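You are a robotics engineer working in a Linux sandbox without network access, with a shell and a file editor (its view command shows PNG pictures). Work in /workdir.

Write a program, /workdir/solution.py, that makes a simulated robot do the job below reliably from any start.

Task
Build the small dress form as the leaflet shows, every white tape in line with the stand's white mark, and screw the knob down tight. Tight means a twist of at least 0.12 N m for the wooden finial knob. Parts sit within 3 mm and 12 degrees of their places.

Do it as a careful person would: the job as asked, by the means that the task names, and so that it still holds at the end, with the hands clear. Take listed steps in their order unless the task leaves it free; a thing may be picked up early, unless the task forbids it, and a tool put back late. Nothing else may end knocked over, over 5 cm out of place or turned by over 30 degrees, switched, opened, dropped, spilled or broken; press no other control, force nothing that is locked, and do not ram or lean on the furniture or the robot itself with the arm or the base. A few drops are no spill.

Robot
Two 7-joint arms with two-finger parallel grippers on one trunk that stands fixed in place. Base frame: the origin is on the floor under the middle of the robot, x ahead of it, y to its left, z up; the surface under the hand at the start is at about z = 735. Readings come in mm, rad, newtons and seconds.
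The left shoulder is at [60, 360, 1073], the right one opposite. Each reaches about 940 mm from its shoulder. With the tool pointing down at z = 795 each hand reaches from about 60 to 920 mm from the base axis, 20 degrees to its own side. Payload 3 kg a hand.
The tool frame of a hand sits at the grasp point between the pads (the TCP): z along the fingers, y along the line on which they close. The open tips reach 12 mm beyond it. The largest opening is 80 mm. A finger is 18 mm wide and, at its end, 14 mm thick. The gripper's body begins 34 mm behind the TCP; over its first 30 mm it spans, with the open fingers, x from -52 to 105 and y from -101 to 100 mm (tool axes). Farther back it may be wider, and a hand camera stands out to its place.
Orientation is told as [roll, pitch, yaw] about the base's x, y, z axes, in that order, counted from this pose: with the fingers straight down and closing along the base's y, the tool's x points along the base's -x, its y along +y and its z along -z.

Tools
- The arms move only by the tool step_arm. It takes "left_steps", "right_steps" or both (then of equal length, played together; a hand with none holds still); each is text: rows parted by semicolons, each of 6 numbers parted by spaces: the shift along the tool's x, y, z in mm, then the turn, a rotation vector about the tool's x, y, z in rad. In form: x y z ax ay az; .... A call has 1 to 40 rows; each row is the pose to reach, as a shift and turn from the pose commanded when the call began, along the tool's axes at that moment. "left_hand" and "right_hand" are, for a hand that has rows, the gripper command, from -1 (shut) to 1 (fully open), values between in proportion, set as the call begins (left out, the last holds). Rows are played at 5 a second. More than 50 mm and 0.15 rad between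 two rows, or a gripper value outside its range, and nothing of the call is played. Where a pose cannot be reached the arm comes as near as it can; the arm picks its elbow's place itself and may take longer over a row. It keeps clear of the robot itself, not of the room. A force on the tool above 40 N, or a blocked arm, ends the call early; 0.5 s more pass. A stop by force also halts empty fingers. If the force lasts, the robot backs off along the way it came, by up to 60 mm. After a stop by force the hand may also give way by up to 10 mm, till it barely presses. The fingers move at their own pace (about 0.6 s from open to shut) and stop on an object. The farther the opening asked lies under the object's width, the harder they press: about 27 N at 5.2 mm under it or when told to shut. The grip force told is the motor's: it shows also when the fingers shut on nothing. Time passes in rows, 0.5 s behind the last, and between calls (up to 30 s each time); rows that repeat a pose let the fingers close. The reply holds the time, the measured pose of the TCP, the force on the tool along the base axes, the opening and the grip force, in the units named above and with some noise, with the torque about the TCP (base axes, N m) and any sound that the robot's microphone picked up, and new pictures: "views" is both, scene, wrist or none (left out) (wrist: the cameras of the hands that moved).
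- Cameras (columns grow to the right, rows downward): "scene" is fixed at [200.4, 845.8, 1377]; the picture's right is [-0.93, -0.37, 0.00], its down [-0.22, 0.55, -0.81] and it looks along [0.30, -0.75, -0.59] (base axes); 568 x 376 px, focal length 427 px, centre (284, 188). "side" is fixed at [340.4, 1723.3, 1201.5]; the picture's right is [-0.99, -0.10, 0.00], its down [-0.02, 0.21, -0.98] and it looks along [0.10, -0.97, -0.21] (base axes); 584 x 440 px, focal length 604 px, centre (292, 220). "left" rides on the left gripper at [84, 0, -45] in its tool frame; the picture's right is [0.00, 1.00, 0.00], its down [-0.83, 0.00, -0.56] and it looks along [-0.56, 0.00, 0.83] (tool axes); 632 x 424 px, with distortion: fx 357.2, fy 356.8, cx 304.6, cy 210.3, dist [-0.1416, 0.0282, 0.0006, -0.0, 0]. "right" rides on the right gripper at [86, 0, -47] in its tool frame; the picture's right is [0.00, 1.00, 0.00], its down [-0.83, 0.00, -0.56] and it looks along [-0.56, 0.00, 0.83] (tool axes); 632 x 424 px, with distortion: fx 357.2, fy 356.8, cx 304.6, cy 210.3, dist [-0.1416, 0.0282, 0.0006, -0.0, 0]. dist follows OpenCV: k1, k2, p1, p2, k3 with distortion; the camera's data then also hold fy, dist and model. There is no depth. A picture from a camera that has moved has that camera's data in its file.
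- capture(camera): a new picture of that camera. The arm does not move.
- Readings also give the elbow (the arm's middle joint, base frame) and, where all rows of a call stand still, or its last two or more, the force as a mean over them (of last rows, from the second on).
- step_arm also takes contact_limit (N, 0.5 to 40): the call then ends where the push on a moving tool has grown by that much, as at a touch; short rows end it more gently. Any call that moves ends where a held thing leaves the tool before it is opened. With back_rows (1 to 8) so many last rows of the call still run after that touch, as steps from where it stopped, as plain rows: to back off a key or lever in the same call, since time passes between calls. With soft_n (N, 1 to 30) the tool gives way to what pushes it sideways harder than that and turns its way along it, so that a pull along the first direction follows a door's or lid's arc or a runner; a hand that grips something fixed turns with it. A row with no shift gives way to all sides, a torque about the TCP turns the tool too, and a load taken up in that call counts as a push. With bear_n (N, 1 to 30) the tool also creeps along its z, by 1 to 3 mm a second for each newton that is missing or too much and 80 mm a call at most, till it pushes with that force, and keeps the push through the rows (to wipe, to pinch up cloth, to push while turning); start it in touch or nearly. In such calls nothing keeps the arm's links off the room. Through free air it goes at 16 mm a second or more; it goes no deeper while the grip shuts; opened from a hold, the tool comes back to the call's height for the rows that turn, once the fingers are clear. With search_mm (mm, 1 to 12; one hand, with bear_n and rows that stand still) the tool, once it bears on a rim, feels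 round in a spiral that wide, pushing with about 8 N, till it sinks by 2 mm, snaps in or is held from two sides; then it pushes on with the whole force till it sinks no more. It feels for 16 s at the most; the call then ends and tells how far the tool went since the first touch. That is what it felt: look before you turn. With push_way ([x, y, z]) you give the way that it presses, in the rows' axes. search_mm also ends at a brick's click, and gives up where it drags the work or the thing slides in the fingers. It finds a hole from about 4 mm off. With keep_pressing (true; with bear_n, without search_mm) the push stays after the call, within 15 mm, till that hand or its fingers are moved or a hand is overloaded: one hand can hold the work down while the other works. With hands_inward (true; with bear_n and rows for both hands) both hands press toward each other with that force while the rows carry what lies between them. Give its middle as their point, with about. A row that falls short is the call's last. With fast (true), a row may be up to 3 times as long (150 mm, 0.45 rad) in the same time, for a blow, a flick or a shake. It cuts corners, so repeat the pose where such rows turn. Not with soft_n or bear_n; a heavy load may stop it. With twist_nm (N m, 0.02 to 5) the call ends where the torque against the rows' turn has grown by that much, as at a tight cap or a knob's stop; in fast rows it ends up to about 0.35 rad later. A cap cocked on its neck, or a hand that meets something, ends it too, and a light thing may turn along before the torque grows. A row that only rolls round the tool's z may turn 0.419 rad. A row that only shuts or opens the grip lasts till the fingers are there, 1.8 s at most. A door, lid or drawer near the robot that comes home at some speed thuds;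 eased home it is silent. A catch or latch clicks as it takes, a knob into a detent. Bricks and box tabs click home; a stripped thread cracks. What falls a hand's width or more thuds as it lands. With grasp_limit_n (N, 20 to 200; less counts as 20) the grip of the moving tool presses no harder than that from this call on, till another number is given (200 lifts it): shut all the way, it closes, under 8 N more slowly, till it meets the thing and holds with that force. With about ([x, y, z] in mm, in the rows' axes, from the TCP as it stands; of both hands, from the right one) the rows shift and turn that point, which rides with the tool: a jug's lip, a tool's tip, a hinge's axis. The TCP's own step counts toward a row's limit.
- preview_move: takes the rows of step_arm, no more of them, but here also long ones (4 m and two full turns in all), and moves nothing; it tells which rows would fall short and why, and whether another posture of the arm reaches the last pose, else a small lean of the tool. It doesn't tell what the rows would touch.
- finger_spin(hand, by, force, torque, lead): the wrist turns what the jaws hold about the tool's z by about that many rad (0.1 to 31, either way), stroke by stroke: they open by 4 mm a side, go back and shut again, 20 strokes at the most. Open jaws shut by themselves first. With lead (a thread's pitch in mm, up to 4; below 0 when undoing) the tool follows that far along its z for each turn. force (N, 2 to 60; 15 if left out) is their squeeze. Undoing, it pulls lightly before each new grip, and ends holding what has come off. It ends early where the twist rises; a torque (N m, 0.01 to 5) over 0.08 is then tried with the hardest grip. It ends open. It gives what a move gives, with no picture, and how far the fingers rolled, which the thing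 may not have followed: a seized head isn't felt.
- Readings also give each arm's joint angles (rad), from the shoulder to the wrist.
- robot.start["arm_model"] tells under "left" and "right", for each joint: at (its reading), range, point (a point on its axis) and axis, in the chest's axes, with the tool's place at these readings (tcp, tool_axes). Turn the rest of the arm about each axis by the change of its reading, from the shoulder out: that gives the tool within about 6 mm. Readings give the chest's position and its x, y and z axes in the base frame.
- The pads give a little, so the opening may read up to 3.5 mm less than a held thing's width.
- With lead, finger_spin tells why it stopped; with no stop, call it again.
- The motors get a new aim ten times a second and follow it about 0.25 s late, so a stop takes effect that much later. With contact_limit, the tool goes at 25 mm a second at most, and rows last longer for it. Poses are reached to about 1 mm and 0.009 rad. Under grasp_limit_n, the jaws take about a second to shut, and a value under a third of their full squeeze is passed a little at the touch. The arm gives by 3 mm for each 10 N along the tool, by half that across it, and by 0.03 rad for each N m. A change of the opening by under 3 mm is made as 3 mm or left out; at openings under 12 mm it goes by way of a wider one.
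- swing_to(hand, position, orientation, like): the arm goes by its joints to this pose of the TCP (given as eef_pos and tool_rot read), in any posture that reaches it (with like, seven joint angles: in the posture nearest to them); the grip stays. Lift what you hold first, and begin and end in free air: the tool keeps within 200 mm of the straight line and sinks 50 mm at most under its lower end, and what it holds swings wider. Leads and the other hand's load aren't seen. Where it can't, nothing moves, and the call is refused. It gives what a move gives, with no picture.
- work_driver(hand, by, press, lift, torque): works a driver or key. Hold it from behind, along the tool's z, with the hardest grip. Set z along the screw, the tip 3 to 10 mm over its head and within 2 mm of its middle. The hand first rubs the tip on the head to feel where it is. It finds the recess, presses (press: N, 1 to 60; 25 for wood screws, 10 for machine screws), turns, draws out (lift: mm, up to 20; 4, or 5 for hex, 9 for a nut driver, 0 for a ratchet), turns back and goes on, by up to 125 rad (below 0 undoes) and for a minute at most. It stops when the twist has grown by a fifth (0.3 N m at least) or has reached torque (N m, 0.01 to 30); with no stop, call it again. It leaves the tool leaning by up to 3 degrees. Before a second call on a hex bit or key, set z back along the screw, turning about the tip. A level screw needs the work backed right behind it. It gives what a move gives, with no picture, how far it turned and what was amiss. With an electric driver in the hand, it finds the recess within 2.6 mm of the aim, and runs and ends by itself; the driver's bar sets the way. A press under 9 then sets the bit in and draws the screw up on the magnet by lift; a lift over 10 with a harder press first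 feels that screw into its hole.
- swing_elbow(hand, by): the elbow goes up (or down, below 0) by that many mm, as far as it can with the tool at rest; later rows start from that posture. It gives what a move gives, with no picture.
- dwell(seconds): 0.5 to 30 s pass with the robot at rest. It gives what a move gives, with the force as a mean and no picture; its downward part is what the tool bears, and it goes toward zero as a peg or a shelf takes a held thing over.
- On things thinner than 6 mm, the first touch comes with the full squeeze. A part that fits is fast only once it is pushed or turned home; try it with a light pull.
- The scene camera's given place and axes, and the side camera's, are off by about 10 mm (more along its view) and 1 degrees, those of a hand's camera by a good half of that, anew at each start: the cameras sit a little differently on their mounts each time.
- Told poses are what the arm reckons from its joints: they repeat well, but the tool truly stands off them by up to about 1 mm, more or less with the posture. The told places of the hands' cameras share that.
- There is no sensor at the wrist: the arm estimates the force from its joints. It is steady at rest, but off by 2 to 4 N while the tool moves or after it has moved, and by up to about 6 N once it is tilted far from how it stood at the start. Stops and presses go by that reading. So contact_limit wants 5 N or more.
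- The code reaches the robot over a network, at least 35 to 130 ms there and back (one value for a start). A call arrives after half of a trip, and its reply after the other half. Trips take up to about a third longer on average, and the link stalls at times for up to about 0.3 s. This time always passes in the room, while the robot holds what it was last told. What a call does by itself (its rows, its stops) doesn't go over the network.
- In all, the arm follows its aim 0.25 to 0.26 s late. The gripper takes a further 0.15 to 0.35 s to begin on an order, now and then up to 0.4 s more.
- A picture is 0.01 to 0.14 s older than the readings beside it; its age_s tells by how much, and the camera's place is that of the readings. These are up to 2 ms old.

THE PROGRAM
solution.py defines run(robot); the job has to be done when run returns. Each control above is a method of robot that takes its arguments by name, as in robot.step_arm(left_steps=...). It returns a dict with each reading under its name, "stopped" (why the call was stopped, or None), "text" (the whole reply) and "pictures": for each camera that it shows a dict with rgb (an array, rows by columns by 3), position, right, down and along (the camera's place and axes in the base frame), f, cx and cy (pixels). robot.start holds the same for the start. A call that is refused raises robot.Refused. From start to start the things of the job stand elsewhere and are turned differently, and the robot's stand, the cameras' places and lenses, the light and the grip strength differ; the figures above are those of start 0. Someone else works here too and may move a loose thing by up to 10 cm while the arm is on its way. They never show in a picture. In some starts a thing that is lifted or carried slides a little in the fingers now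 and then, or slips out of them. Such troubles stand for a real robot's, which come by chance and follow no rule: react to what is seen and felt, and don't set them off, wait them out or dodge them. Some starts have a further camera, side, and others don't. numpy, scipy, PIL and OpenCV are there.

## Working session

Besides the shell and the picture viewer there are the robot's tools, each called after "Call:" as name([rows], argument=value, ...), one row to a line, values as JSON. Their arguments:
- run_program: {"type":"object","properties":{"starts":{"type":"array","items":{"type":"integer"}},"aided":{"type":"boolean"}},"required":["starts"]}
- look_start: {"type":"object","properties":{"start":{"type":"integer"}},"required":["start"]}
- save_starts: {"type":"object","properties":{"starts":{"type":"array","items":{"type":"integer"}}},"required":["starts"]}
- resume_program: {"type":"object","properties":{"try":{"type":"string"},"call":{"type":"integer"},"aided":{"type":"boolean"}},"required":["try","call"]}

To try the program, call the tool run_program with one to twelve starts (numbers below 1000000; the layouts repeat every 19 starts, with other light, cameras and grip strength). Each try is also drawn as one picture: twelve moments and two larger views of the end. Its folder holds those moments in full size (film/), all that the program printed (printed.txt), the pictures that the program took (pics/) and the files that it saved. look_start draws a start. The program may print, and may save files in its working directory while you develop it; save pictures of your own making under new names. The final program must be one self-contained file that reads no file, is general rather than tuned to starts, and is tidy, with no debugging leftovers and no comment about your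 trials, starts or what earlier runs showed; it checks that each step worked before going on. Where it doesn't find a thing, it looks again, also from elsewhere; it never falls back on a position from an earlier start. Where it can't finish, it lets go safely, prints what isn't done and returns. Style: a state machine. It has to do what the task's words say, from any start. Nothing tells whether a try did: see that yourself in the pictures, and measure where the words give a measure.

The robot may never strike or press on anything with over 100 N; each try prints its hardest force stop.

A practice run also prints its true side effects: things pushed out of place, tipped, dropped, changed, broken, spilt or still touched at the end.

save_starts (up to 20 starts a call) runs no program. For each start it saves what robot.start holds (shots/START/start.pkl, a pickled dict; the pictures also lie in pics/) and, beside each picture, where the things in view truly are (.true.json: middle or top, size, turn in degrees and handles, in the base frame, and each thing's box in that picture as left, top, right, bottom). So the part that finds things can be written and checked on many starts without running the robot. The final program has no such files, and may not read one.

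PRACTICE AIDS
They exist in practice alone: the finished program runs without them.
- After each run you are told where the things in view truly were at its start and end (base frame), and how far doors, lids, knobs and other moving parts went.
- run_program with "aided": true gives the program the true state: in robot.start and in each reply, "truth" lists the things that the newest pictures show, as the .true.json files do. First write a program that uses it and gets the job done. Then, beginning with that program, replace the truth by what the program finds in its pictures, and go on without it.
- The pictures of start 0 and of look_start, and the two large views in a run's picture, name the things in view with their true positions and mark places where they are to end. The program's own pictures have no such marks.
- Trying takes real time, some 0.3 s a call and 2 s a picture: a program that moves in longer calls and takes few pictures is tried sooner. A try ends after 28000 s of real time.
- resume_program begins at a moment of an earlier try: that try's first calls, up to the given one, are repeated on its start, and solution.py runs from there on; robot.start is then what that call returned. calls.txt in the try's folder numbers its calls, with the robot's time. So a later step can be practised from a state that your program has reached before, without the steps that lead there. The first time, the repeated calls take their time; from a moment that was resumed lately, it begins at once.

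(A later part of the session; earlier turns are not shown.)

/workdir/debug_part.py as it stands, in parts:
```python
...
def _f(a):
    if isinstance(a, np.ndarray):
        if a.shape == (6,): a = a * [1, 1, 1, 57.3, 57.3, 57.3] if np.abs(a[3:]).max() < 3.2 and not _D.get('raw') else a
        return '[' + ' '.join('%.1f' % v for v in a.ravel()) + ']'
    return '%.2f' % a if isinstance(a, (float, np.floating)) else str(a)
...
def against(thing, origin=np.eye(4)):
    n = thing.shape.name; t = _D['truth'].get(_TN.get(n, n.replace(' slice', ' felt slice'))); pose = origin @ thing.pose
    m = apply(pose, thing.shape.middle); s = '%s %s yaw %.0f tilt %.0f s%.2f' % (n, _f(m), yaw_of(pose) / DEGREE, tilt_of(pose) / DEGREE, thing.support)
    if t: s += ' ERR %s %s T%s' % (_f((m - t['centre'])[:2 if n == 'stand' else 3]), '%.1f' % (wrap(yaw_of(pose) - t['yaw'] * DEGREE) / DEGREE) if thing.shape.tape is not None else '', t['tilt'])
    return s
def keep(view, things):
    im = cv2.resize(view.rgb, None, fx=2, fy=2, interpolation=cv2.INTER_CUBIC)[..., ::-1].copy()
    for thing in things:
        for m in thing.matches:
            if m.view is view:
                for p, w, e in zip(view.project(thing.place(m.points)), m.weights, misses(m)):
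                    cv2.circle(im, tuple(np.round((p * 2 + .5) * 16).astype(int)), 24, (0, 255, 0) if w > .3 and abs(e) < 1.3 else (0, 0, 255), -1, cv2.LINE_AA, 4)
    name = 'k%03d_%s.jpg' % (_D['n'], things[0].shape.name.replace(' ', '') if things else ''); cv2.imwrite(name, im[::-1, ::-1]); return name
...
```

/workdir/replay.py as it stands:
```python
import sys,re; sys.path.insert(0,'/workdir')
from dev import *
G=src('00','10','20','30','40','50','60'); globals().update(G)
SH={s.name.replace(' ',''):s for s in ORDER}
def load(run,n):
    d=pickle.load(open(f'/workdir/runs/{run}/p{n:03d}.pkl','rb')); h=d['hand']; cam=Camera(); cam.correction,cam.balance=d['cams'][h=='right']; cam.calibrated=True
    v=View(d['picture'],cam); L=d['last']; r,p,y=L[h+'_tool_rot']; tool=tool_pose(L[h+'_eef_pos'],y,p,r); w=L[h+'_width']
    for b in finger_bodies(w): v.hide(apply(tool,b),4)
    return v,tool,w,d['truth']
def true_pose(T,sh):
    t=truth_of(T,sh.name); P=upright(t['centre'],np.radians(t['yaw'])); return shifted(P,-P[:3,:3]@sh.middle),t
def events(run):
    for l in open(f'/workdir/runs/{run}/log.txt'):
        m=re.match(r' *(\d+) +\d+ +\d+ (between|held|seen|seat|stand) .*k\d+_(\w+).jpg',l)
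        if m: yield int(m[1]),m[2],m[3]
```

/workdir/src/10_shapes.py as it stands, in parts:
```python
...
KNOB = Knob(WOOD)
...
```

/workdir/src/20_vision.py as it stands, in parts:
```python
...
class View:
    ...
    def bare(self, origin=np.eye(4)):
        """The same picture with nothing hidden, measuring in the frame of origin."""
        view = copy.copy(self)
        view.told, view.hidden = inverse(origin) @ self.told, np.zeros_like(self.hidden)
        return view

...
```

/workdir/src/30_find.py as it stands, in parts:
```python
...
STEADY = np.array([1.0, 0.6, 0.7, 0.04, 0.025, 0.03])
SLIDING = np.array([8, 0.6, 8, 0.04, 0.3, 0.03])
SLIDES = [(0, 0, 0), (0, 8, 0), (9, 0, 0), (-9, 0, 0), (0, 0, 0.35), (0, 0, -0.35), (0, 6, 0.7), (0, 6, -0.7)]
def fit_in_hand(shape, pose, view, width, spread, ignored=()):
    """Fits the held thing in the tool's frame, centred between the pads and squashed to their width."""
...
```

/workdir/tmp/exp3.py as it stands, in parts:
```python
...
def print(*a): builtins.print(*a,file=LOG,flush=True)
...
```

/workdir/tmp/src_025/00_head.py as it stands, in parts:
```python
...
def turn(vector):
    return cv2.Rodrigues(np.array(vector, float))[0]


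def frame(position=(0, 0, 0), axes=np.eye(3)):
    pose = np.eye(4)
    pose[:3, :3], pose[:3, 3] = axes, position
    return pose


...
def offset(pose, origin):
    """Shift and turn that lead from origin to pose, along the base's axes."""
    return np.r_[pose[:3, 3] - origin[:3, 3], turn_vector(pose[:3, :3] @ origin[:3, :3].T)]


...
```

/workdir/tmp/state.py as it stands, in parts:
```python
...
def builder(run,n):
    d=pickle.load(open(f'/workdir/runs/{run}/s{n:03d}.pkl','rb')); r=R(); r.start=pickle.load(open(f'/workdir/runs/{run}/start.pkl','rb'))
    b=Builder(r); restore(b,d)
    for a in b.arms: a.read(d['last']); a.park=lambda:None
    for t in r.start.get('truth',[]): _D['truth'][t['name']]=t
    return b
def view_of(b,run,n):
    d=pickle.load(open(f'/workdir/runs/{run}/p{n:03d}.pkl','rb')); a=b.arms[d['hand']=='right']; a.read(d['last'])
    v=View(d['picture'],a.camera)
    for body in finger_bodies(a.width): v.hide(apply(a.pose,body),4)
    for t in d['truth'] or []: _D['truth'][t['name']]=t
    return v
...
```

```bash
cd /workdir; cat tmp/state.py; cat debug_part.py 2>/dev/null || cat src/debug_part.py; ls tmp | head -150; python -c "
from PIL import Image
a=Image.open('runs/055_start143/k353_knob.jpg').crop((480,0,960,300)).resize((960,600))
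b=Image.open('runs/055_start143/k358_knob.jpg').crop((480,0,960,300)).resize((960,600))
o=Image.new('RGB',(1920,600)); o.paste(a,(0,0)); o.paste(b,(960,0)); o.save('tmp/v.png')"
```

```text
import sys; sys.path.insert(0,'/workdir')
import os; os.chdir('/workdir')
from dev import *
import tempfile
code=''.join(open(f).read() for f in sorted(glob.glob('/workdir/src/*.py')))+open('/workdir/debug_part.py').read()
os.makedirs('/workdir/tmp/scratch',exist_ok=True); os.chdir('/workdir/tmp/scratch')
exec(compile(code,'src','exec'),globals())
def note(*a): print(*map(_f,a))
class R: Refused=KeyError
def builder(run,n):
    d=pickle.load(open(f'/workdir/runs/{run}/s{n:03d}.pkl','rb')); r=R(); r.start=pickle.load(open(f'/workdir/runs/{run}/start.pkl','rb'))
    b=Builder(r); restore(b,d)
    for a in b.arms: a.read(d['last']); a.park=lambda:None
    for t in r.start.get('truth',[]): _D['truth'][t['name']]=t
    return b
def view_of(b,run,n):
    d=pickle.load(open(f'/workdir/runs/{run}/p{n:03d}.pkl','rb')); a=b.arms[d['hand']=='right']; a.read(d['last'])
    v=View(d['picture'],a.camera)
    for body in finger_bodies(a.width): v.hide(apply(a.pose,body),4)
    for t in d['truth'] or []: _D['truth'][t['name']]=t
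    return v
def pics(run,a,b): return [n for n in range(a,b+1) if os.path.exists(f'/workdir/runs/{run}/p{n:03d}.pkl')]
def why(b,sh,direct):
    th=b.loose[sh]
    for arm in b.arms:
        around=b.surroundings(arm,[sh])
        for grip,op,cost in grips(th,direct):
            pose,rise=clear_of_table(th,grip,op,around); room=around.hand_room(pose,op); w='room %.0f rise %.0f'%(room,rise)
            if room>0 and rise<7:
                w='ok'; chain=arm.chain
                for joints,p in chain.journey(arm.joints,arm.pose,[pose]):
                    links,tool=chain.links(joints); h=around.hand_room(tool,op); l=around.link_room(links); sl=np.abs(joints[:,None]-chain.limits).min(1)
                    if h<0 or l<0 or sl.min()<.06 or joints[3]<.51 or (p is not None and norm(offset(tool,p)/REACHED)>1):
                        w='hand %.0f link %.0f slack j%d %.2f miss %s at %s'%(h,l,sl.argmin()+1,sl.min(),p is not None and norm(offset(tool,p)/REACHED).round(1),tool[:3,3].round()); break
            print(arm.hand,Rotation.from_matrix(pose[:3,:3]@TOOL_DOWN).as_euler('xyz',True).round(),op.round(),w)


# ---- development only
import pickle, time as _time
_LOG = open('log.txt', 'w'); _D = dict(truth={}, n=0, time=0, t0=_time.time())
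_TN = {'column': 'turned column', 'neck': 'cream felt neck', 'neck cap': 'brass neck cap', 'knob': 'wooden finial knob', 'stand': 'iron dress form stand'}
def _f(a):
    if isinstance(a, np.ndarray):
        if a.shape == (6,): a = a * [1, 1, 1, 57.3, 57.3, 57.3] if np.abs(a[3:]).max() < 3.2 and not _D.get('raw') else a
        return '[' + ' '.join('%.1f' % v for v in a.ravel()) + ']'
    return '%.2f' % a if isinstance(a, (float, np.floating)) else str(a)
def note(*a): print('%3d %4.0f %4.0f' % (_D['n'], _D['time'], _time.time() - _D['t0']), *map(_f, a), file=_LOG, flush=True)
def angles(pose): return np.r_[pose[:3, 3], Rotation.from_matrix(pose[:3, :3] @ TOOL_DOWN).as_euler('xyz')]
def against(thing, origin=np.eye(4)):
    n = thing.shape.name; t = _D['truth'].get(_TN.get(n, n.replace(' slice', ' felt slice'))); pose = origin @ thing.pose
    m = apply(pose, thing.shape.middle); s = '%s %s yaw %.0f tilt %.0f s%.2f' % (n, _f(m), yaw_of(pose) / DEGREE, tilt_of(pose) / DEGREE, thing.support)
    if t: s += ' ERR %s %s T%s' % (_f((m - t['centre'])[:2 if n == 'stand' else 3]), '%.1f' % (wrap(yaw_of(pose) - t['yaw'] * DEGREE) / DEGREE) if thing.shape.tape is not None else '', t['tilt'])
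    return s
def keep(view, things):
    im = cv2.resize(view.rgb, None, fx=2, fy=2, interpolation=cv2.INTER_CUBIC)[..., ::-1].copy()
    for thing in things:
        for m in thing.matches:
            if m.view is view:
                for p, w, e in zip(view.project(thing.place(m.points)), m.weights, misses(m)):
                    cv2.circle(im, tuple(np.round((p * 2 + .5) * 16).astype(int)), 24, (0, 255, 0) if w > .3 and abs(e) < 1.3 else (0, 0, 255), -1, cv2.LINE_AA, 4)
    name = 'k%03d_%s.jpg' % (_D['n'], things[0].shape.name.replace(' ', '') if things else ''); cv2.imwrite(name, im[::-1, ::-1]); return name
class _Spy:
    def __init__(self, robot): self.robot, self.start, self.Refused = robot, robot.start, robot.Refused; self.take(robot.start); self.calls = open('texts.txt', 'w')
    def take(self, reply):
        _D['time'] = reply.get('time', _D['time'])
        for t in reply.get('truth', []): _D['truth'][t['name']] = t
    def __getattr__(self, name):
        def call(**kw):
            reply = getattr(self.robot, name)(**kw); _D['n'] += 1; self.take(reply)
            print(_D['n'], name, {k: (v if len(str(v)) < 80 else '%d rows, last %s' % (v.count(';') + 1, v.split(';')[-1]) if isinstance(v, str) else '..') for k, v in kw.items()}, '\n', reply['text'][:1500], file=self.calls, flush=True)
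            heard = [l for l in reply['text'].split('\n') if 'heard' in l or 'short' in l]
            if reply.get('stopped') or heard: note('   !', name, reply.get('stopped'), heard)
            if name == 'capture' and kw['camera'] != 'scene':
                pickle.dump(dict(picture=reply['pictures'][kw['camera']], hand=kw['camera'], truth=reply.get('truth'), last=_D.get('last'), cams=[(a.camera.correction, a.camera.balance) for a in _D['b'].arms]), open('p%03d.pkl' % _D['n'], 'wb'))
            elif name != 'capture' and 'left_eef_pos' in reply or 'right_eef_pos' in reply: _D['last'] = {k: v for k, v in reply.items() if k not in ('pictures', 'text', 'truth')}
            return reply
        return call
_SH = {s.name: s for s in ORDER}
def snapshot(b, state):
    note(state.name)
    th = lambda t: t and (t.shape.name, t.pose, t.support)
    p = b.plan
    pickle.dump(dict(last=_D.get('last'), n=_D['n'], state=state.name, board=b.board, stand=th(b.stand), held=th(b.held), leaflet=b.leaflet, loose=[th(t) for t in b.loose.values()], stacked=len(b.stacked), holder=b.holder and b.holder.hand, knob=th(b.knob),
                     reach=[s.name for s in b.within_reach], plan=p and (p.arm.hand, p.shape.name, *p[2:]), arms=[(a.camera.correction, a.camera.balance, a.camera.calibrated, a.rest_y) for a in b.arms]), open('s%03d.pkl' % _D['n'], 'wb'))
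def restore(b, d):
    b.board, b.leaflet, b.stacked = d['board'], d['leaflet'], ORDER[:d['stacked']]
    def th(e):
        if not e: return None
        t = Thing(_SH.get(e[0]) or Stand(b.stacked), e[1], FLAT); t.support = e[2]; return t
    b.stand, b.held, b.loose, b.within_reach = th(d['stand']), th(d['held']), {_SH[e[0]]: th(e) for e in d['loose']}, {_SH[n] for n in d['reach']}
    for a, e in zip(b.arms, d['arms']): a.camera.correction, a.camera.balance, a.camera.calibrated, a.rest_y = e
    b.holder, b.knob = d.get('holder') and b.arms[d['holder'] == 'right'], th(d.get('knob'))
    p = d['plan']; b.plan = p and Plan(b.arms[p[0] == 'right'], _SH[p[1]], *p[2:])
    b.subject = b.plan.shape if b.plan else b.due
    return State[d['state']]
RESUME = None
def run(robot):
    if RESUME: robot.start.setdefault('arm_model', RESUME['start']['arm_model']); [robot.start.setdefault(k, v) for k, v in RESUME['last'].items()]
    else: pickle.dump({k: v for k, v in robot.start.items() if k != 'pictures'}, open('start.pkl', 'wb'))
    b = _D['b'] = Builder(_Spy(robot))
    try:
        if RESUME:
            _D['n'] = RESUME['n']; _D['last'] = RESUME['last']
            for a in b.arms: a.chain = Chain(RESUME['start'], a.hand)
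            state = restore(b, RESUME)
            experiment(b) if 'experiment' in globals() else b.run(state)
        else: b.run()
    finally: note('end')
a.png
a.txt
b.png
b.txt
boards.pkl
c.png
cal.pkl
calls.py
collect_survey.py
colstat.py
exp1.py
exp2.py
exp3.py
final_v1.py
final_v2.py
fitshape.py
fitstand.py
gridposes.pkl
holes.py
m.png
m1.png
m_left_0.png
m_left_18.png
m_left_9.png
m_right_0.png
m_right_18.png
m_right_9.png
m_scene_0.png
m_scene_18.png
m_scene_9.png
margins.py
mk_boards.py
mosaic.py
neckcases.pkl
o.png
o.txt
o1
o1.txt
o2
o2.png
o2.txt
o_a.txt
o_b.txt
scratch
sides.png
src_014
src_020
src_025
state.py
t1.py
t3.py
t4.py
t5.py
t6.py
t_1001.py
t_1001b.py
t_1001c.py
t_102.py
t_board.py
t_cal.py
t_cling.py
t_end.py
t_flip.py
t_guess.py
t_hand.py
t_hand2.py
t_held.py
t_hold.py
t_hold2.py
t_j.py
t_k.py
t_knob.py
t_knob2.py
t_lying.py
t_lying2.py
t_lying3.py
t_lying4.py
t_lying5.py
t_none.py
t_plan.py
t_rand.py
t_red.py
t_side.py
t_stand.py
t_stand2.py
t_stock.py
t_survey.py
t_tape.py
t_tol.py
t_why.py
t_why2.py
unused.py
v.png
v1.py
v2.py
v3.py
x_drop.py
x_grip.py
x_hold.py
x_hold2.py
x_hold3.py
x_knob.py
x_knob2.py
x_stick.py
x_stick2.py
x_tight.py
x_topple.py
x_two.py
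x_waist.py
z1.py
```

View /workdir/tmp/v.png

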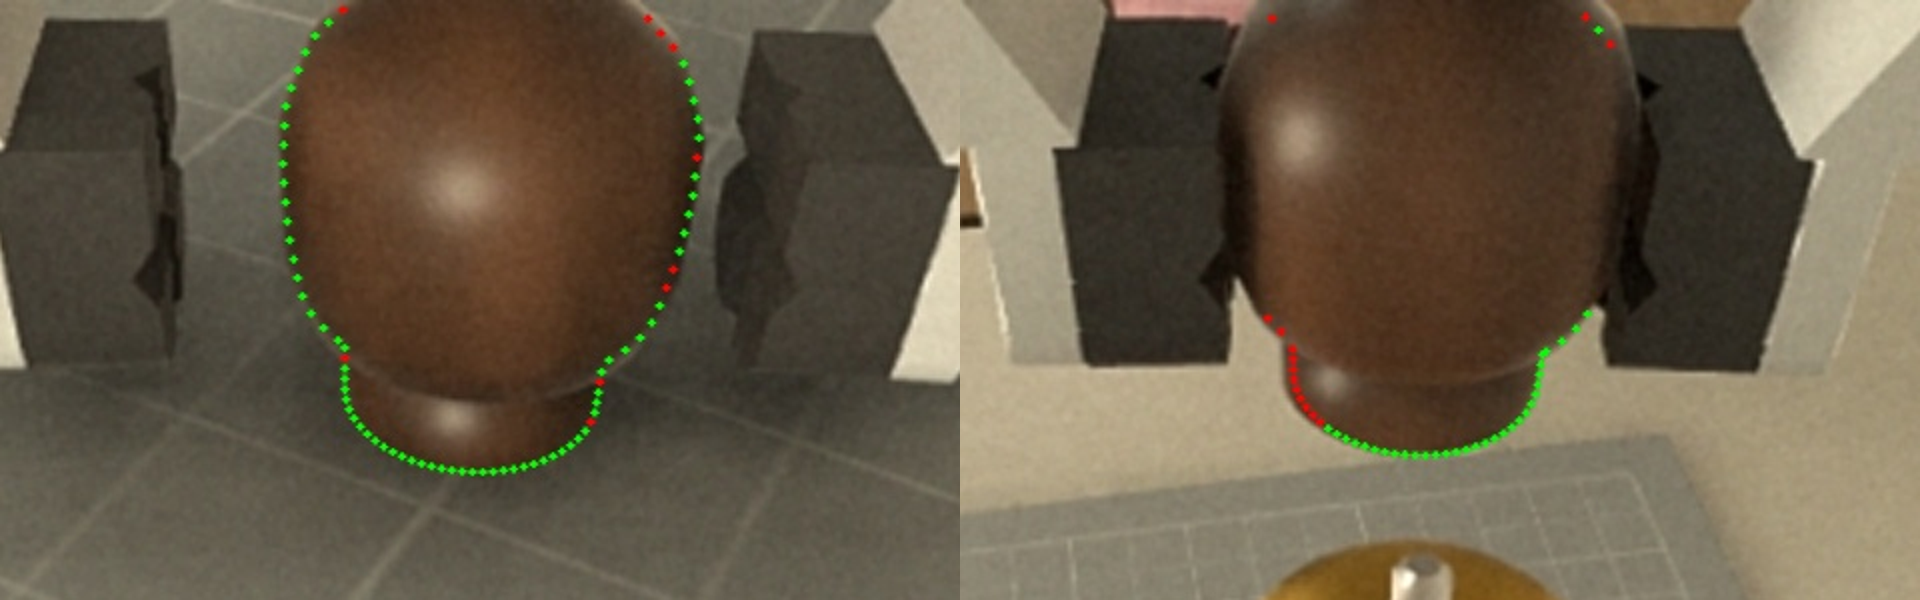

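```bash
cd /workdir/tmp; cat > t_143.py <<'E'
from state import *
run='055_start143'
b=builder(run,355)
exp=b.held.pose
print('expected',offset(exp,np.eye(4)).round(2))
ims=[]
for n in (358,360,363,367,369,372):
    v=view_of(b,run,n); a=b.arm; local=v.bare(a.pose)
    t=fit_in_hand(KNOB,exp,local,a.width,STEADY)
    print(n,'steady',against(t,a.pose),_f(offset(t.pose,exp)))
    if n==358: ims.append(keep(local,[t])); os.rename(ims[-1],'a.jpg')
    for along,down,pitch in SLIDES:
        g=frame((along,0,down),turn([0,pitch,0]))@exp
        t=fit_in_hand(KNOB,g,local,a.width,SLIDING)
        print('   ',along,down,pitch,against(t,a.pose),_f(offset(t.pose,exp)))
E
export OMP_NUM_THREADS=1 OPENBLAS_NUM_THREADS=1; timeout 500 python t_143.py | cut -c1-170; grep -n "right \[" ../runs/055_start143/log.txt | head -3;  python -c "
from PIL import Image
Image.open('scratch/a.jpg').crop((480,0,960,300)).resize((960,600)).save('v.png')"; cat t_knob2.py t_held.py | head -80
```

```text
expected [-0.17 -0.73 18.59 -0.81  3.03  0.  ]
26: 50   88  116 right [8.0 -0.8 -1.9 -16.3 -0.9 -17.6]
import sys,time; sys.path.insert(0,'.')
from replay import *
Zc=np.array([0,4.]); Zb=np.array([5.5,7,10,14,18,22,25,28,30,31.])
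r=np.r_[9.2,9.2, 7.5,9.5,11.8,13.1,13.5,13.4,12.3,9.5,6.5,3]
def mk(r):
    Knob.COLLAR=list(zip(Zc,r[:2])); Knob.BALL=list(zip(Zb,r[2:])); return Knob(WOOD)
data=[]
for run,n in [('014_start0',282),('014_start1',104),('014_start0',287),('014_start0',289),('014_start0',279),('014_start1',101),('014_start1',113)]:
    v,tool,w,T=load(run,n); P,t=true_pose(T,KNOB); lv=v.bare(tool)
    if n in (287,289):
        for b in finger_bodies(w): lv.hide(b,4)
    else: P[2,3]=741
    data.append((lv,inverse(tool)@P,np.array([2,2,.2,.002,.002,.002]) if n not in(287,289) else np.array([1,1,.7,.01,.01,.01]),n))
for it in range(8):
    K=mk(r); A=[];b=[]; ims=[]
    for lv,P,sp,n in data:
        th=Thing(K,P,sp); fit([(th,lv)],1.5); m=th.match(lv,3.5); e=misses(m); p=m.points
        rad=p*[1,1,0]/norm(p[:,:2])[:,None]
        g=np.einsum('ij,ij->i',lv.project(th.place(p+.1*rad))-lv.project(th.place(p)),m.normals)/.1
        for z,gi,ei,wi in zip(p[:,2],g,e,m.weights):
            row=np.zeros(len(r))
            if z<4.5: row[:2]=[1-z/4,z/4]
            else: row[2:]=[np.interp(z,Zb,u) for u in np.eye(len(Zb))]
            wi=np.sqrt(wi/(1+(ei/1.5)**2)); A.append(row*gi*wi); b.append(-ei*wi)
        if it==7: print(n,th.support); ims.append(overlay(lv,th.matches,lv.project(th.middle),22*lv.scale(th.middle),420))
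    A=np.vstack(A+list(3*np.eye(len(r)))); b=np.r_[b,np.zeros(len(r))]
    r=r+np.linalg.lstsq(A,b,rcond=None)[0]; print(r.round(1))
mont(ims,'tmp/m.png',cols=4)
import state
from state import *
import re
want=sys.argv[1].split(','); rows=[]
for run in sorted(os.listdir('/workdir/runs')):
    if not re.match(sys.argv[2],run) or not os.path.exists(f'/workdir/runs/{run}/log.txt'): continue
    last=None;cnt=Counter()
    for l in open(f'/workdir/runs/{run}/log.txt'):
        w=l.split()
        if len(w)==4 and w[3] in('ALIGN','SET_ASIDE'): last=int(w[0]),w[3]
        elif len(w)>4 and w[3]=='held' and last:
            nm=l.split(' held ')[1].split(' [')[0]
            if (nm in want or want==['all']) and cnt[nm]<3:
                cnt[nm]+=1
                b=builder(run,last[0]); v=view_of(b,run,int(w[0])); loc=v.bare(b.arm.pose)
                t=find_in_hand(b.held.shape,b.held.pose,loc,b.arm.width)
                wrong=max(fit_in_hand(b.held.shape,shifted(t.pose,d),v.bare(b.arm.pose),b.arm.width,STEADY).support for d in ([8,0,0],[-8,0,0],[0,0,7]))
                s=against(t,b.arm.pose); print(run,w[0],last[1][:2],nm,'s%.2f wrong %.2f'%(t.support,wrong),s.split('ERR')[-1] if 'ERR' in s else '','tilt',s.split('tilt ')[1].split()[0])
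            last=NoneTraceback (most recent call last):
  File "/workdir/tmp/t_143.py", line 10, in <module>
    print(n,'steady',against(t,a.pose),_f(offset(t.pose,exp)))
                                       ^^
NameError: name '_f' is not defined
Traceback (most recent call last):
  File "<string>", line 3, in <module>
    Image.open('scratch/a.jpg').crop((480,0,960,300)).resize((960,600)).save('v.png')
    ~~~~~~~~~~^^^^^^^^^^^^^^^^^
FileNotFoundError: [Errno 2] No such file or directory: 'scratch/a.jpg'
```

View /workdir/tmp/v.png

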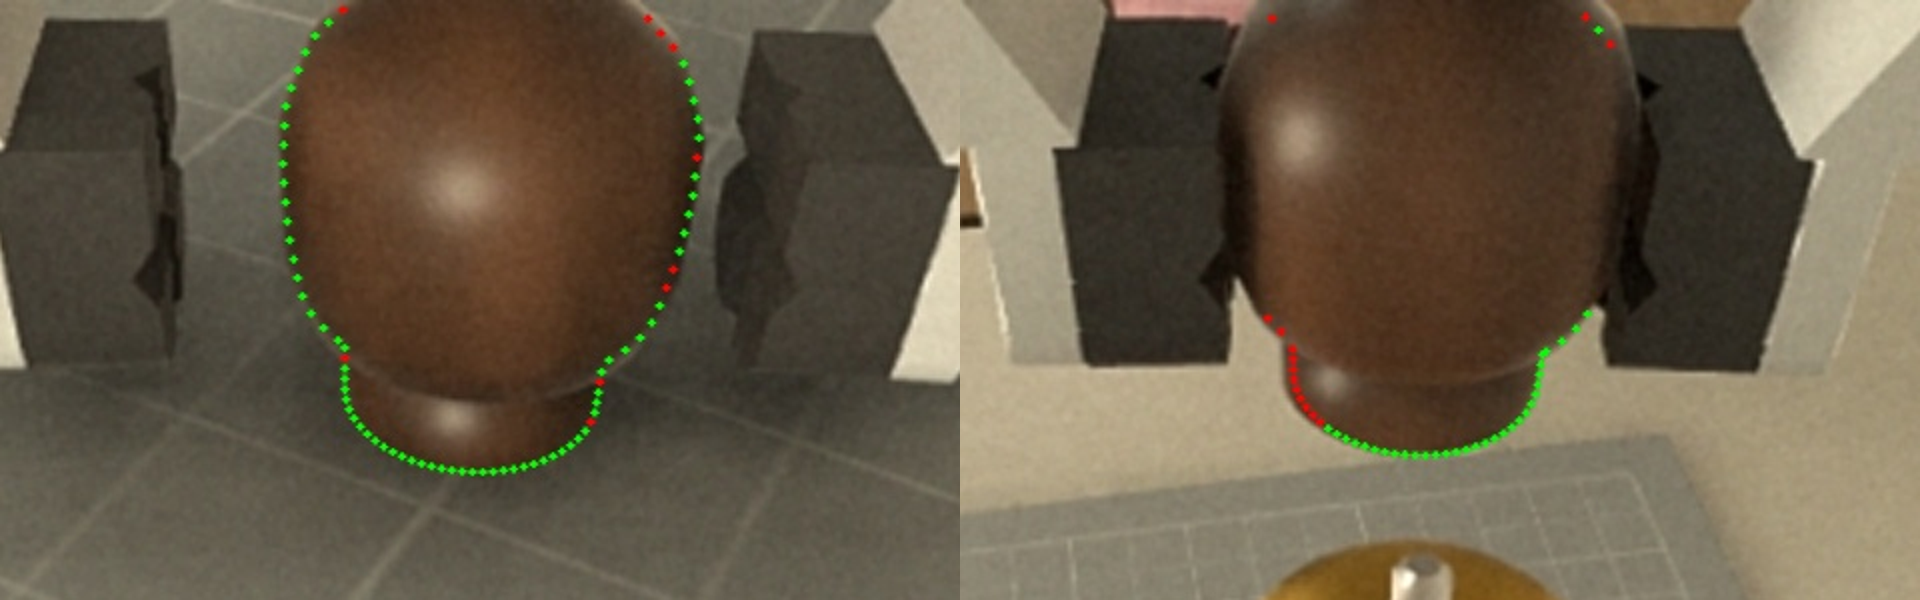

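```bash
cd /workdir/tmp; sed -i 's/^from state import \*/import state\nfrom state import *\n_f=state._f/' t_143.py
export OMP_NUM_THREADS=1 OPENBLAS_NUM_THREADS=1; timeout 500 python t_143.py | cut -c1-170;  python -c "
from PIL import Image
Image.open('scratch/a.jpg').crop((480,0,960,300)).resize((960,600)).save('v.png')"
```

```text
expected [-0.17 -0.73 18.59 -0.81  3.03  0.  ]
358 steady knob [576.4 -179.6 1031.2] yaw 50 tilt 0 s0.14 ERR [0.4 -0.6 -0.8]  T1 [-0.1 0.6 0.0 0.0 -0.0 -0.0]
    0 0 0 knob [576.2 -176.3 1030.5] yaw 50 tilt 4 s0.77 ERR [0.2 2.7 -1.5]  T1 [-4.3 1.2 0.6 0.6 -3.7 0.0]
    0 8 0 knob [576.5 -179.0 1023.7] yaw 50 tilt 1 s0.11 ERR [0.5 0.0 -8.3]  T1 [-0.5 0.6 7.5 -0.1 1.0 0.0]
    9 0 0 knob [575.1 -188.0 1033.0] yaw 50 tilt 3 s0.24 ERR [-0.9 -9.0 1.0]  T1 [9.4 0.5 -1.7 -0.3 3.4 0.0]
    -9 0 0 knob [577.1 -173.5 1028.1] yaw 50 tilt 3 s0.65 ERR [1.1 5.5 -3.9]  T1 [-7.1 0.9 3.0 0.5 -3.0 0.0]
    0 0 0.35 knob [576.7 -177.9 1032.1] yaw 50 tilt 19 s0.43 ERR [0.7 1.1 0.1]  T1 [3.3 0.7 -1.8 -0.2 19.1 0.0]
    0 0 -0.35 knob [576.3 -176.7 1030.3] yaw 50 tilt 9 s0.65 ERR [0.3 2.3 -1.7]  T1 [-5.4 1.0 0.7 0.9 -9.1 -0.0]
    0 6 0.7 knob [575.3 -185.3 1022.9] yaw 50 tilt 41 s0.12 ERR [-0.7 -6.3 -9.1]  T1 [15.9 0.7 4.6 0.1 41.3 -0.0]
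    0 6 -0.7 knob [576.7 -175.2 1024.0] yaw 50 tilt 37 s0.36 ERR [0.7 3.8 -8.0]  T1 [-13.9 0.9 3.9 0.7 -37.5 0.0]
360 steady knob [577.6 -181.1 1027.2] yaw 50 tilt 4 s0.34 ERR [0.6 0.9 0.2]  T4 [-0.8 0.8 -0.5 0.1 0.3 0.0]
    0 0 0 knob [577.4 -178.0 1024.9] yaw 50 tilt 1 s0.76 ERR [0.4 4.0 -2.1]  T4 [-5.3 1.2 1.5 1.1 -4.1 0.0]
    0 8 0 knob [577.8 -176.8 1023.9] yaw 50 tilt 1 s0.67 ERR [0.8 5.2 -3.1]  T4 [-6.2 1.1 2.5 0.7 -2.9 0.0]
    9 0 0 knob [576.8 -180.1 1027.2] yaw 50 tilt 0 s0.89 ERR [-0.2 1.9 0.2]  T4 [-2.8 1.5 -0.6 0.8 -3.7 0.0]
    -9 0 0 knob [578.0 -176.2 1023.3] yaw 50 tilt 1 s0.64 ERR [1.0 5.8 -3.7]  T4 [-7.0 1.0 3.0 0.7 -3.0 0.0]
    0 0 0.35 knob [577.8 -181.1 1028.4] yaw 50 tilt 25 s0.33 ERR [0.8 0.9 1.4]  T4 [4.6 0.7 -2.6 -0.1 20.7 0.0]
    0 0 -0.35 knob [577.5 -178.6 1024.7] yaw 50 tilt 6 s0.64 ERR [0.5 3.4 -2.3]  T4 [-6.3 1.0 1.6 0.8 -10.0 -0.1]
    0 6 0.7 knob [577.2 -183.5 1019.6] yaw 51 tilt 50 s0.18 ERR [0.2 -1.5 -7.4]  T4 [12.0 0.7 2.7 -0.1 46.0 0.0]
    0 6 -0.7 knob [577.6 -178.0 1019.1] yaw 50 tilt 34 s0.33 ERR [0.6 4.0 -7.9]  T4 [-14.2 0.9 4.0 0.8 -38.3 0.1]
363 steady knob [578.0 -182.1 1012.6] yaw 50 tilt 4 s0.32 ERR [1.0 0.9 -0.4]  T4 [-0.9 0.7 -0.5 0.2 0.3 0.0]
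    0 0 0 knob [578.0 -178.0 1009.6] yaw 50 tilt 1 s0.63 ERR [1.0 5.0 -3.4]  T4 [-5.8 1.2 2.2 0.9 -2.3 0.0]
    0 8 0 knob [578.4 -176.7 1008.4] yaw 50 tilt 2 s0.59 ERR [1.4 6.3 -4.6]  T4 [-7.1 1.0 3.4 0.8 -1.7 0.0]
    9 0 0 knob [576.7 -191.6 1015.0] yaw 50 tilt 3 s0.10 ERR [-0.3 -8.6 2.0]  T4 [8.5 0.6 -2.2 -0.3 -0.7 -0.0]
    -9 0 0 knob [578.5 -176.5 1008.1] yaw 50 tilt 2 s0.57 ERR [1.5 6.5 -4.9]  T4 [-7.5 0.9 3.6 0.9 -2.1 0.0]
    0 0 0.35 knob [578.5 -180.0 1011.6] yaw 50 tilt 26 s0.35 ERR [1.5 3.0 -1.4]  T4 [2.6 0.7 -0.7 -0.1 21.9 0.0]
    0 0 -0.35 knob [578.2 -180.2 1008.9] yaw 50 tilt 14 s0.51 ERR [1.2 2.8 -4.1]  T4 [-7.8 0.8 2.4 0.2 -17.5 0.0]
    0 6 0.7 knob [578.0 -183.0 1010.6] yaw 51 tilt 45 s0.21 ERR [1.0 0.0 -2.4]  T4 [9.9 0.6 -2.1 0.2 40.9 -0.0]
    0 6 -0.7 knob [577.9 -181.2 1005.8] yaw 49 tilt 37 s0.25 ERR [0.9 1.8 -7.2]  T4 [-12.3 0.8 2.5 0.3 -40.3 0.0]
367 steady knob [577.8 -182.6 1031.5] yaw 50 tilt 4 s0.14 ERR [0.8 -0.6 -0.5]  T4 [0.1 0.6 0.0 0.0 -0.1 -0.0]
    0 0 0 knob [578.2 -175.8 1027.9] yaw 50 tilt 1 s0.62 ERR [1.2 6.2 -4.1]  T4 [-7.6 1.1 3.2 0.6 -2.6 0.0]
    0 8 0 knob [578.6 -174.7 1026.8] yaw 50 tilt 2 s0.61 ERR [1.6 7.3 -5.2]  T4 [-8.7 1.0 4.2 0.5 -2.2 0.0]
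    9 0 0 knob [577.7 -181.5 1033.5] yaw 50 tilt 21 s0.42 ERR [0.7 0.5 1.5]  T4 [3.9 0.9 -2.7 0.5 17.6 -0.1]
    -9 0 0 knob [578.7 -174.5 1026.6] yaw 50 tilt 1 s0.63 ERR [1.7 7.5 -5.4]  T4 [-9.0 0.9 4.4 0.5 -2.6 0.0]
    0 0 0.35 knob [578.5 -178.3 1030.1] yaw 50 tilt 25 s0.41 ERR [1.5 3.7 -1.9]  T4 [1.5 0.7 0.1 0.0 22.1 -0.0]
    0 0 -0.35 knob [577.5 -182.7 1031.6] yaw 49 tilt 18 s0.51 ERR [0.5 -0.7 -0.4]  T4 [-5.4 0.8 -1.2 0.2 -21.3 0.0]
    0 6 0.7 knob [576.9 -186.3 1025.3] yaw 50 tilt 43 s0.17 ERR [-0.1 -4.3 -6.7]  T4 [13.4 0.7 3.0 -0.0 39.8 0.0]
    0 6 -0.7 knob [577.9 -178.6 1024.6] yaw 49 tilt 36 s0.27 ERR [0.9 3.4 -7.4]  T4 [-14.1 0.9 3.1 0.7 -39.7 0.0]
369 steady knob [575.6 -186.0 1032.2] yaw 50 tilt 5 s0.71 ERR [-0.4 1.0 0.2]  T5 [-1.2 1.2 -0.6 0.5 0.4 -0.0]
    0 0 0 knob [575.9 -184.2 1030.5] yaw 50 tilt 1 s0.80 ERR [-0.1 2.8 -1.5]  T5 [-4.1 1.2 1.0 0.6 -3.4 0.0]
    0 8 0 knob [576.2 -182.9 1029.0] yaw 50 tilt 2 s0.72 ERR [0.2 4.1 -3.0]  T5 [-5.5 1.0 2.3 0.8 -3.1 0.0]
    9 0 0 knob [575.2 -186.4 1032.8] yaw 50 tilt 1 s0.97 ERR [-0.8 0.6 0.8]  T5 [-1.6 1.6 -1.1 0.6 -3.4 0.0]
    -9 0 0 knob [576.3 -182.4 1028.6] yaw 50 tilt 1 s0.70 ERR [0.3 4.6 -3.4]  T5 [-6.1 0.9 2.7 0.8 -3.4 0.0]
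    0 0 0.35 knob [576.1 -187.9 1034.3] yaw 50 tilt 21 s0.39 ERR [0.1 -0.9 2.3]  T5 [5.2 0.7 -3.2 -0.3 16.7 0.0]
    0 0 -0.35 knob [576.1 -183.8 1029.4] yaw 50 tilt 3 s0.68 ERR [0.1 3.2 -2.6]  T5 [-5.8 0.9 1.8 0.8 -7.6 -0.1]
    0 6 0.7 knob [576.2 -186.4 1029.1] yaw 51 tilt 45 s0.24 ERR [0.2 0.6 -2.9]  T5 [8.9 0.6 -1.1 0.1 40.6 -0.0]
    0 6 -0.7 knob [576.0 -183.9 1024.2] yaw 49 tilt 33 s0.36 ERR [-0.0 3.1 -7.8]  T5 [-13.4 0.9 4.0 0.8 -37.0 0.0]
372 steady knob [577.0 -186.9 1012.9] yaw 50 tilt 5 s0.14 ERR [1.0 0.1 -0.1]  T5 [-0.1 0.7 -0.0 0.1 0.0 -0.0]
    0 0 0 knob [577.1 -182.0 1010.4] yaw 50 tilt 2 s0.71 ERR [1.1 5.0 -2.6]  T5 [-5.8 1.1 2.1 1.0 -2.4 0.0]
    0 8 0 knob [575.9 -190.4 999.6] yaw 50 tilt 11 s0.26 ERR [-0.1 -3.4 -13.4]  T5 [4.1 0.7 13.5 0.1 6.2 -0.0]
    9 0 0 knob [574.7 -200.3 1011.0] yaw 50 tilt 2 s0.29 ERR [-1.3 -13.3 -2.0]  T5 [12.0 0.6 2.9 -0.1 -4.7 -0.0]
    -9 0 0 knob [577.4 -181.1 1009.4] yaw 50 tilt 2 s0.64 ERR [1.4 5.9 -3.6]  T5 [-7.0 1.0 3.0 1.0 -3.0 0.0]
    0 0 0.35 knob [577.6 -184.1 1012.3] yaw 50 tilt 26 s0.42 ERR [1.6 2.9 -0.7]  T5 [2.8 0.7 -0.7 -0.1 22.1 0.0]
    0 0 -0.35 knob [577.1 -182.5 1010.3] yaw 50 tilt 3 s0.66 ERR [1.1 4.5 -2.7]  T5 [-6.7 1.0 2.1 1.1 -7.3 -0.1]
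    0 6 0.7 knob [577.0 -186.4 1011.1] yaw 51 tilt 44 s0.21 ERR [1.0 0.6 -1.9]  T5 [9.1 0.7 -1.7 0.0 39.4 -0.0]
    0 6 -0.7 knob [577.0 -182.9 1005.4] yaw 49 tilt 33 s0.31 ERR [1.0 4.1 -7.6]  T5 [-13.9 0.9 4.0 0.7 -36.9 0.0]
```

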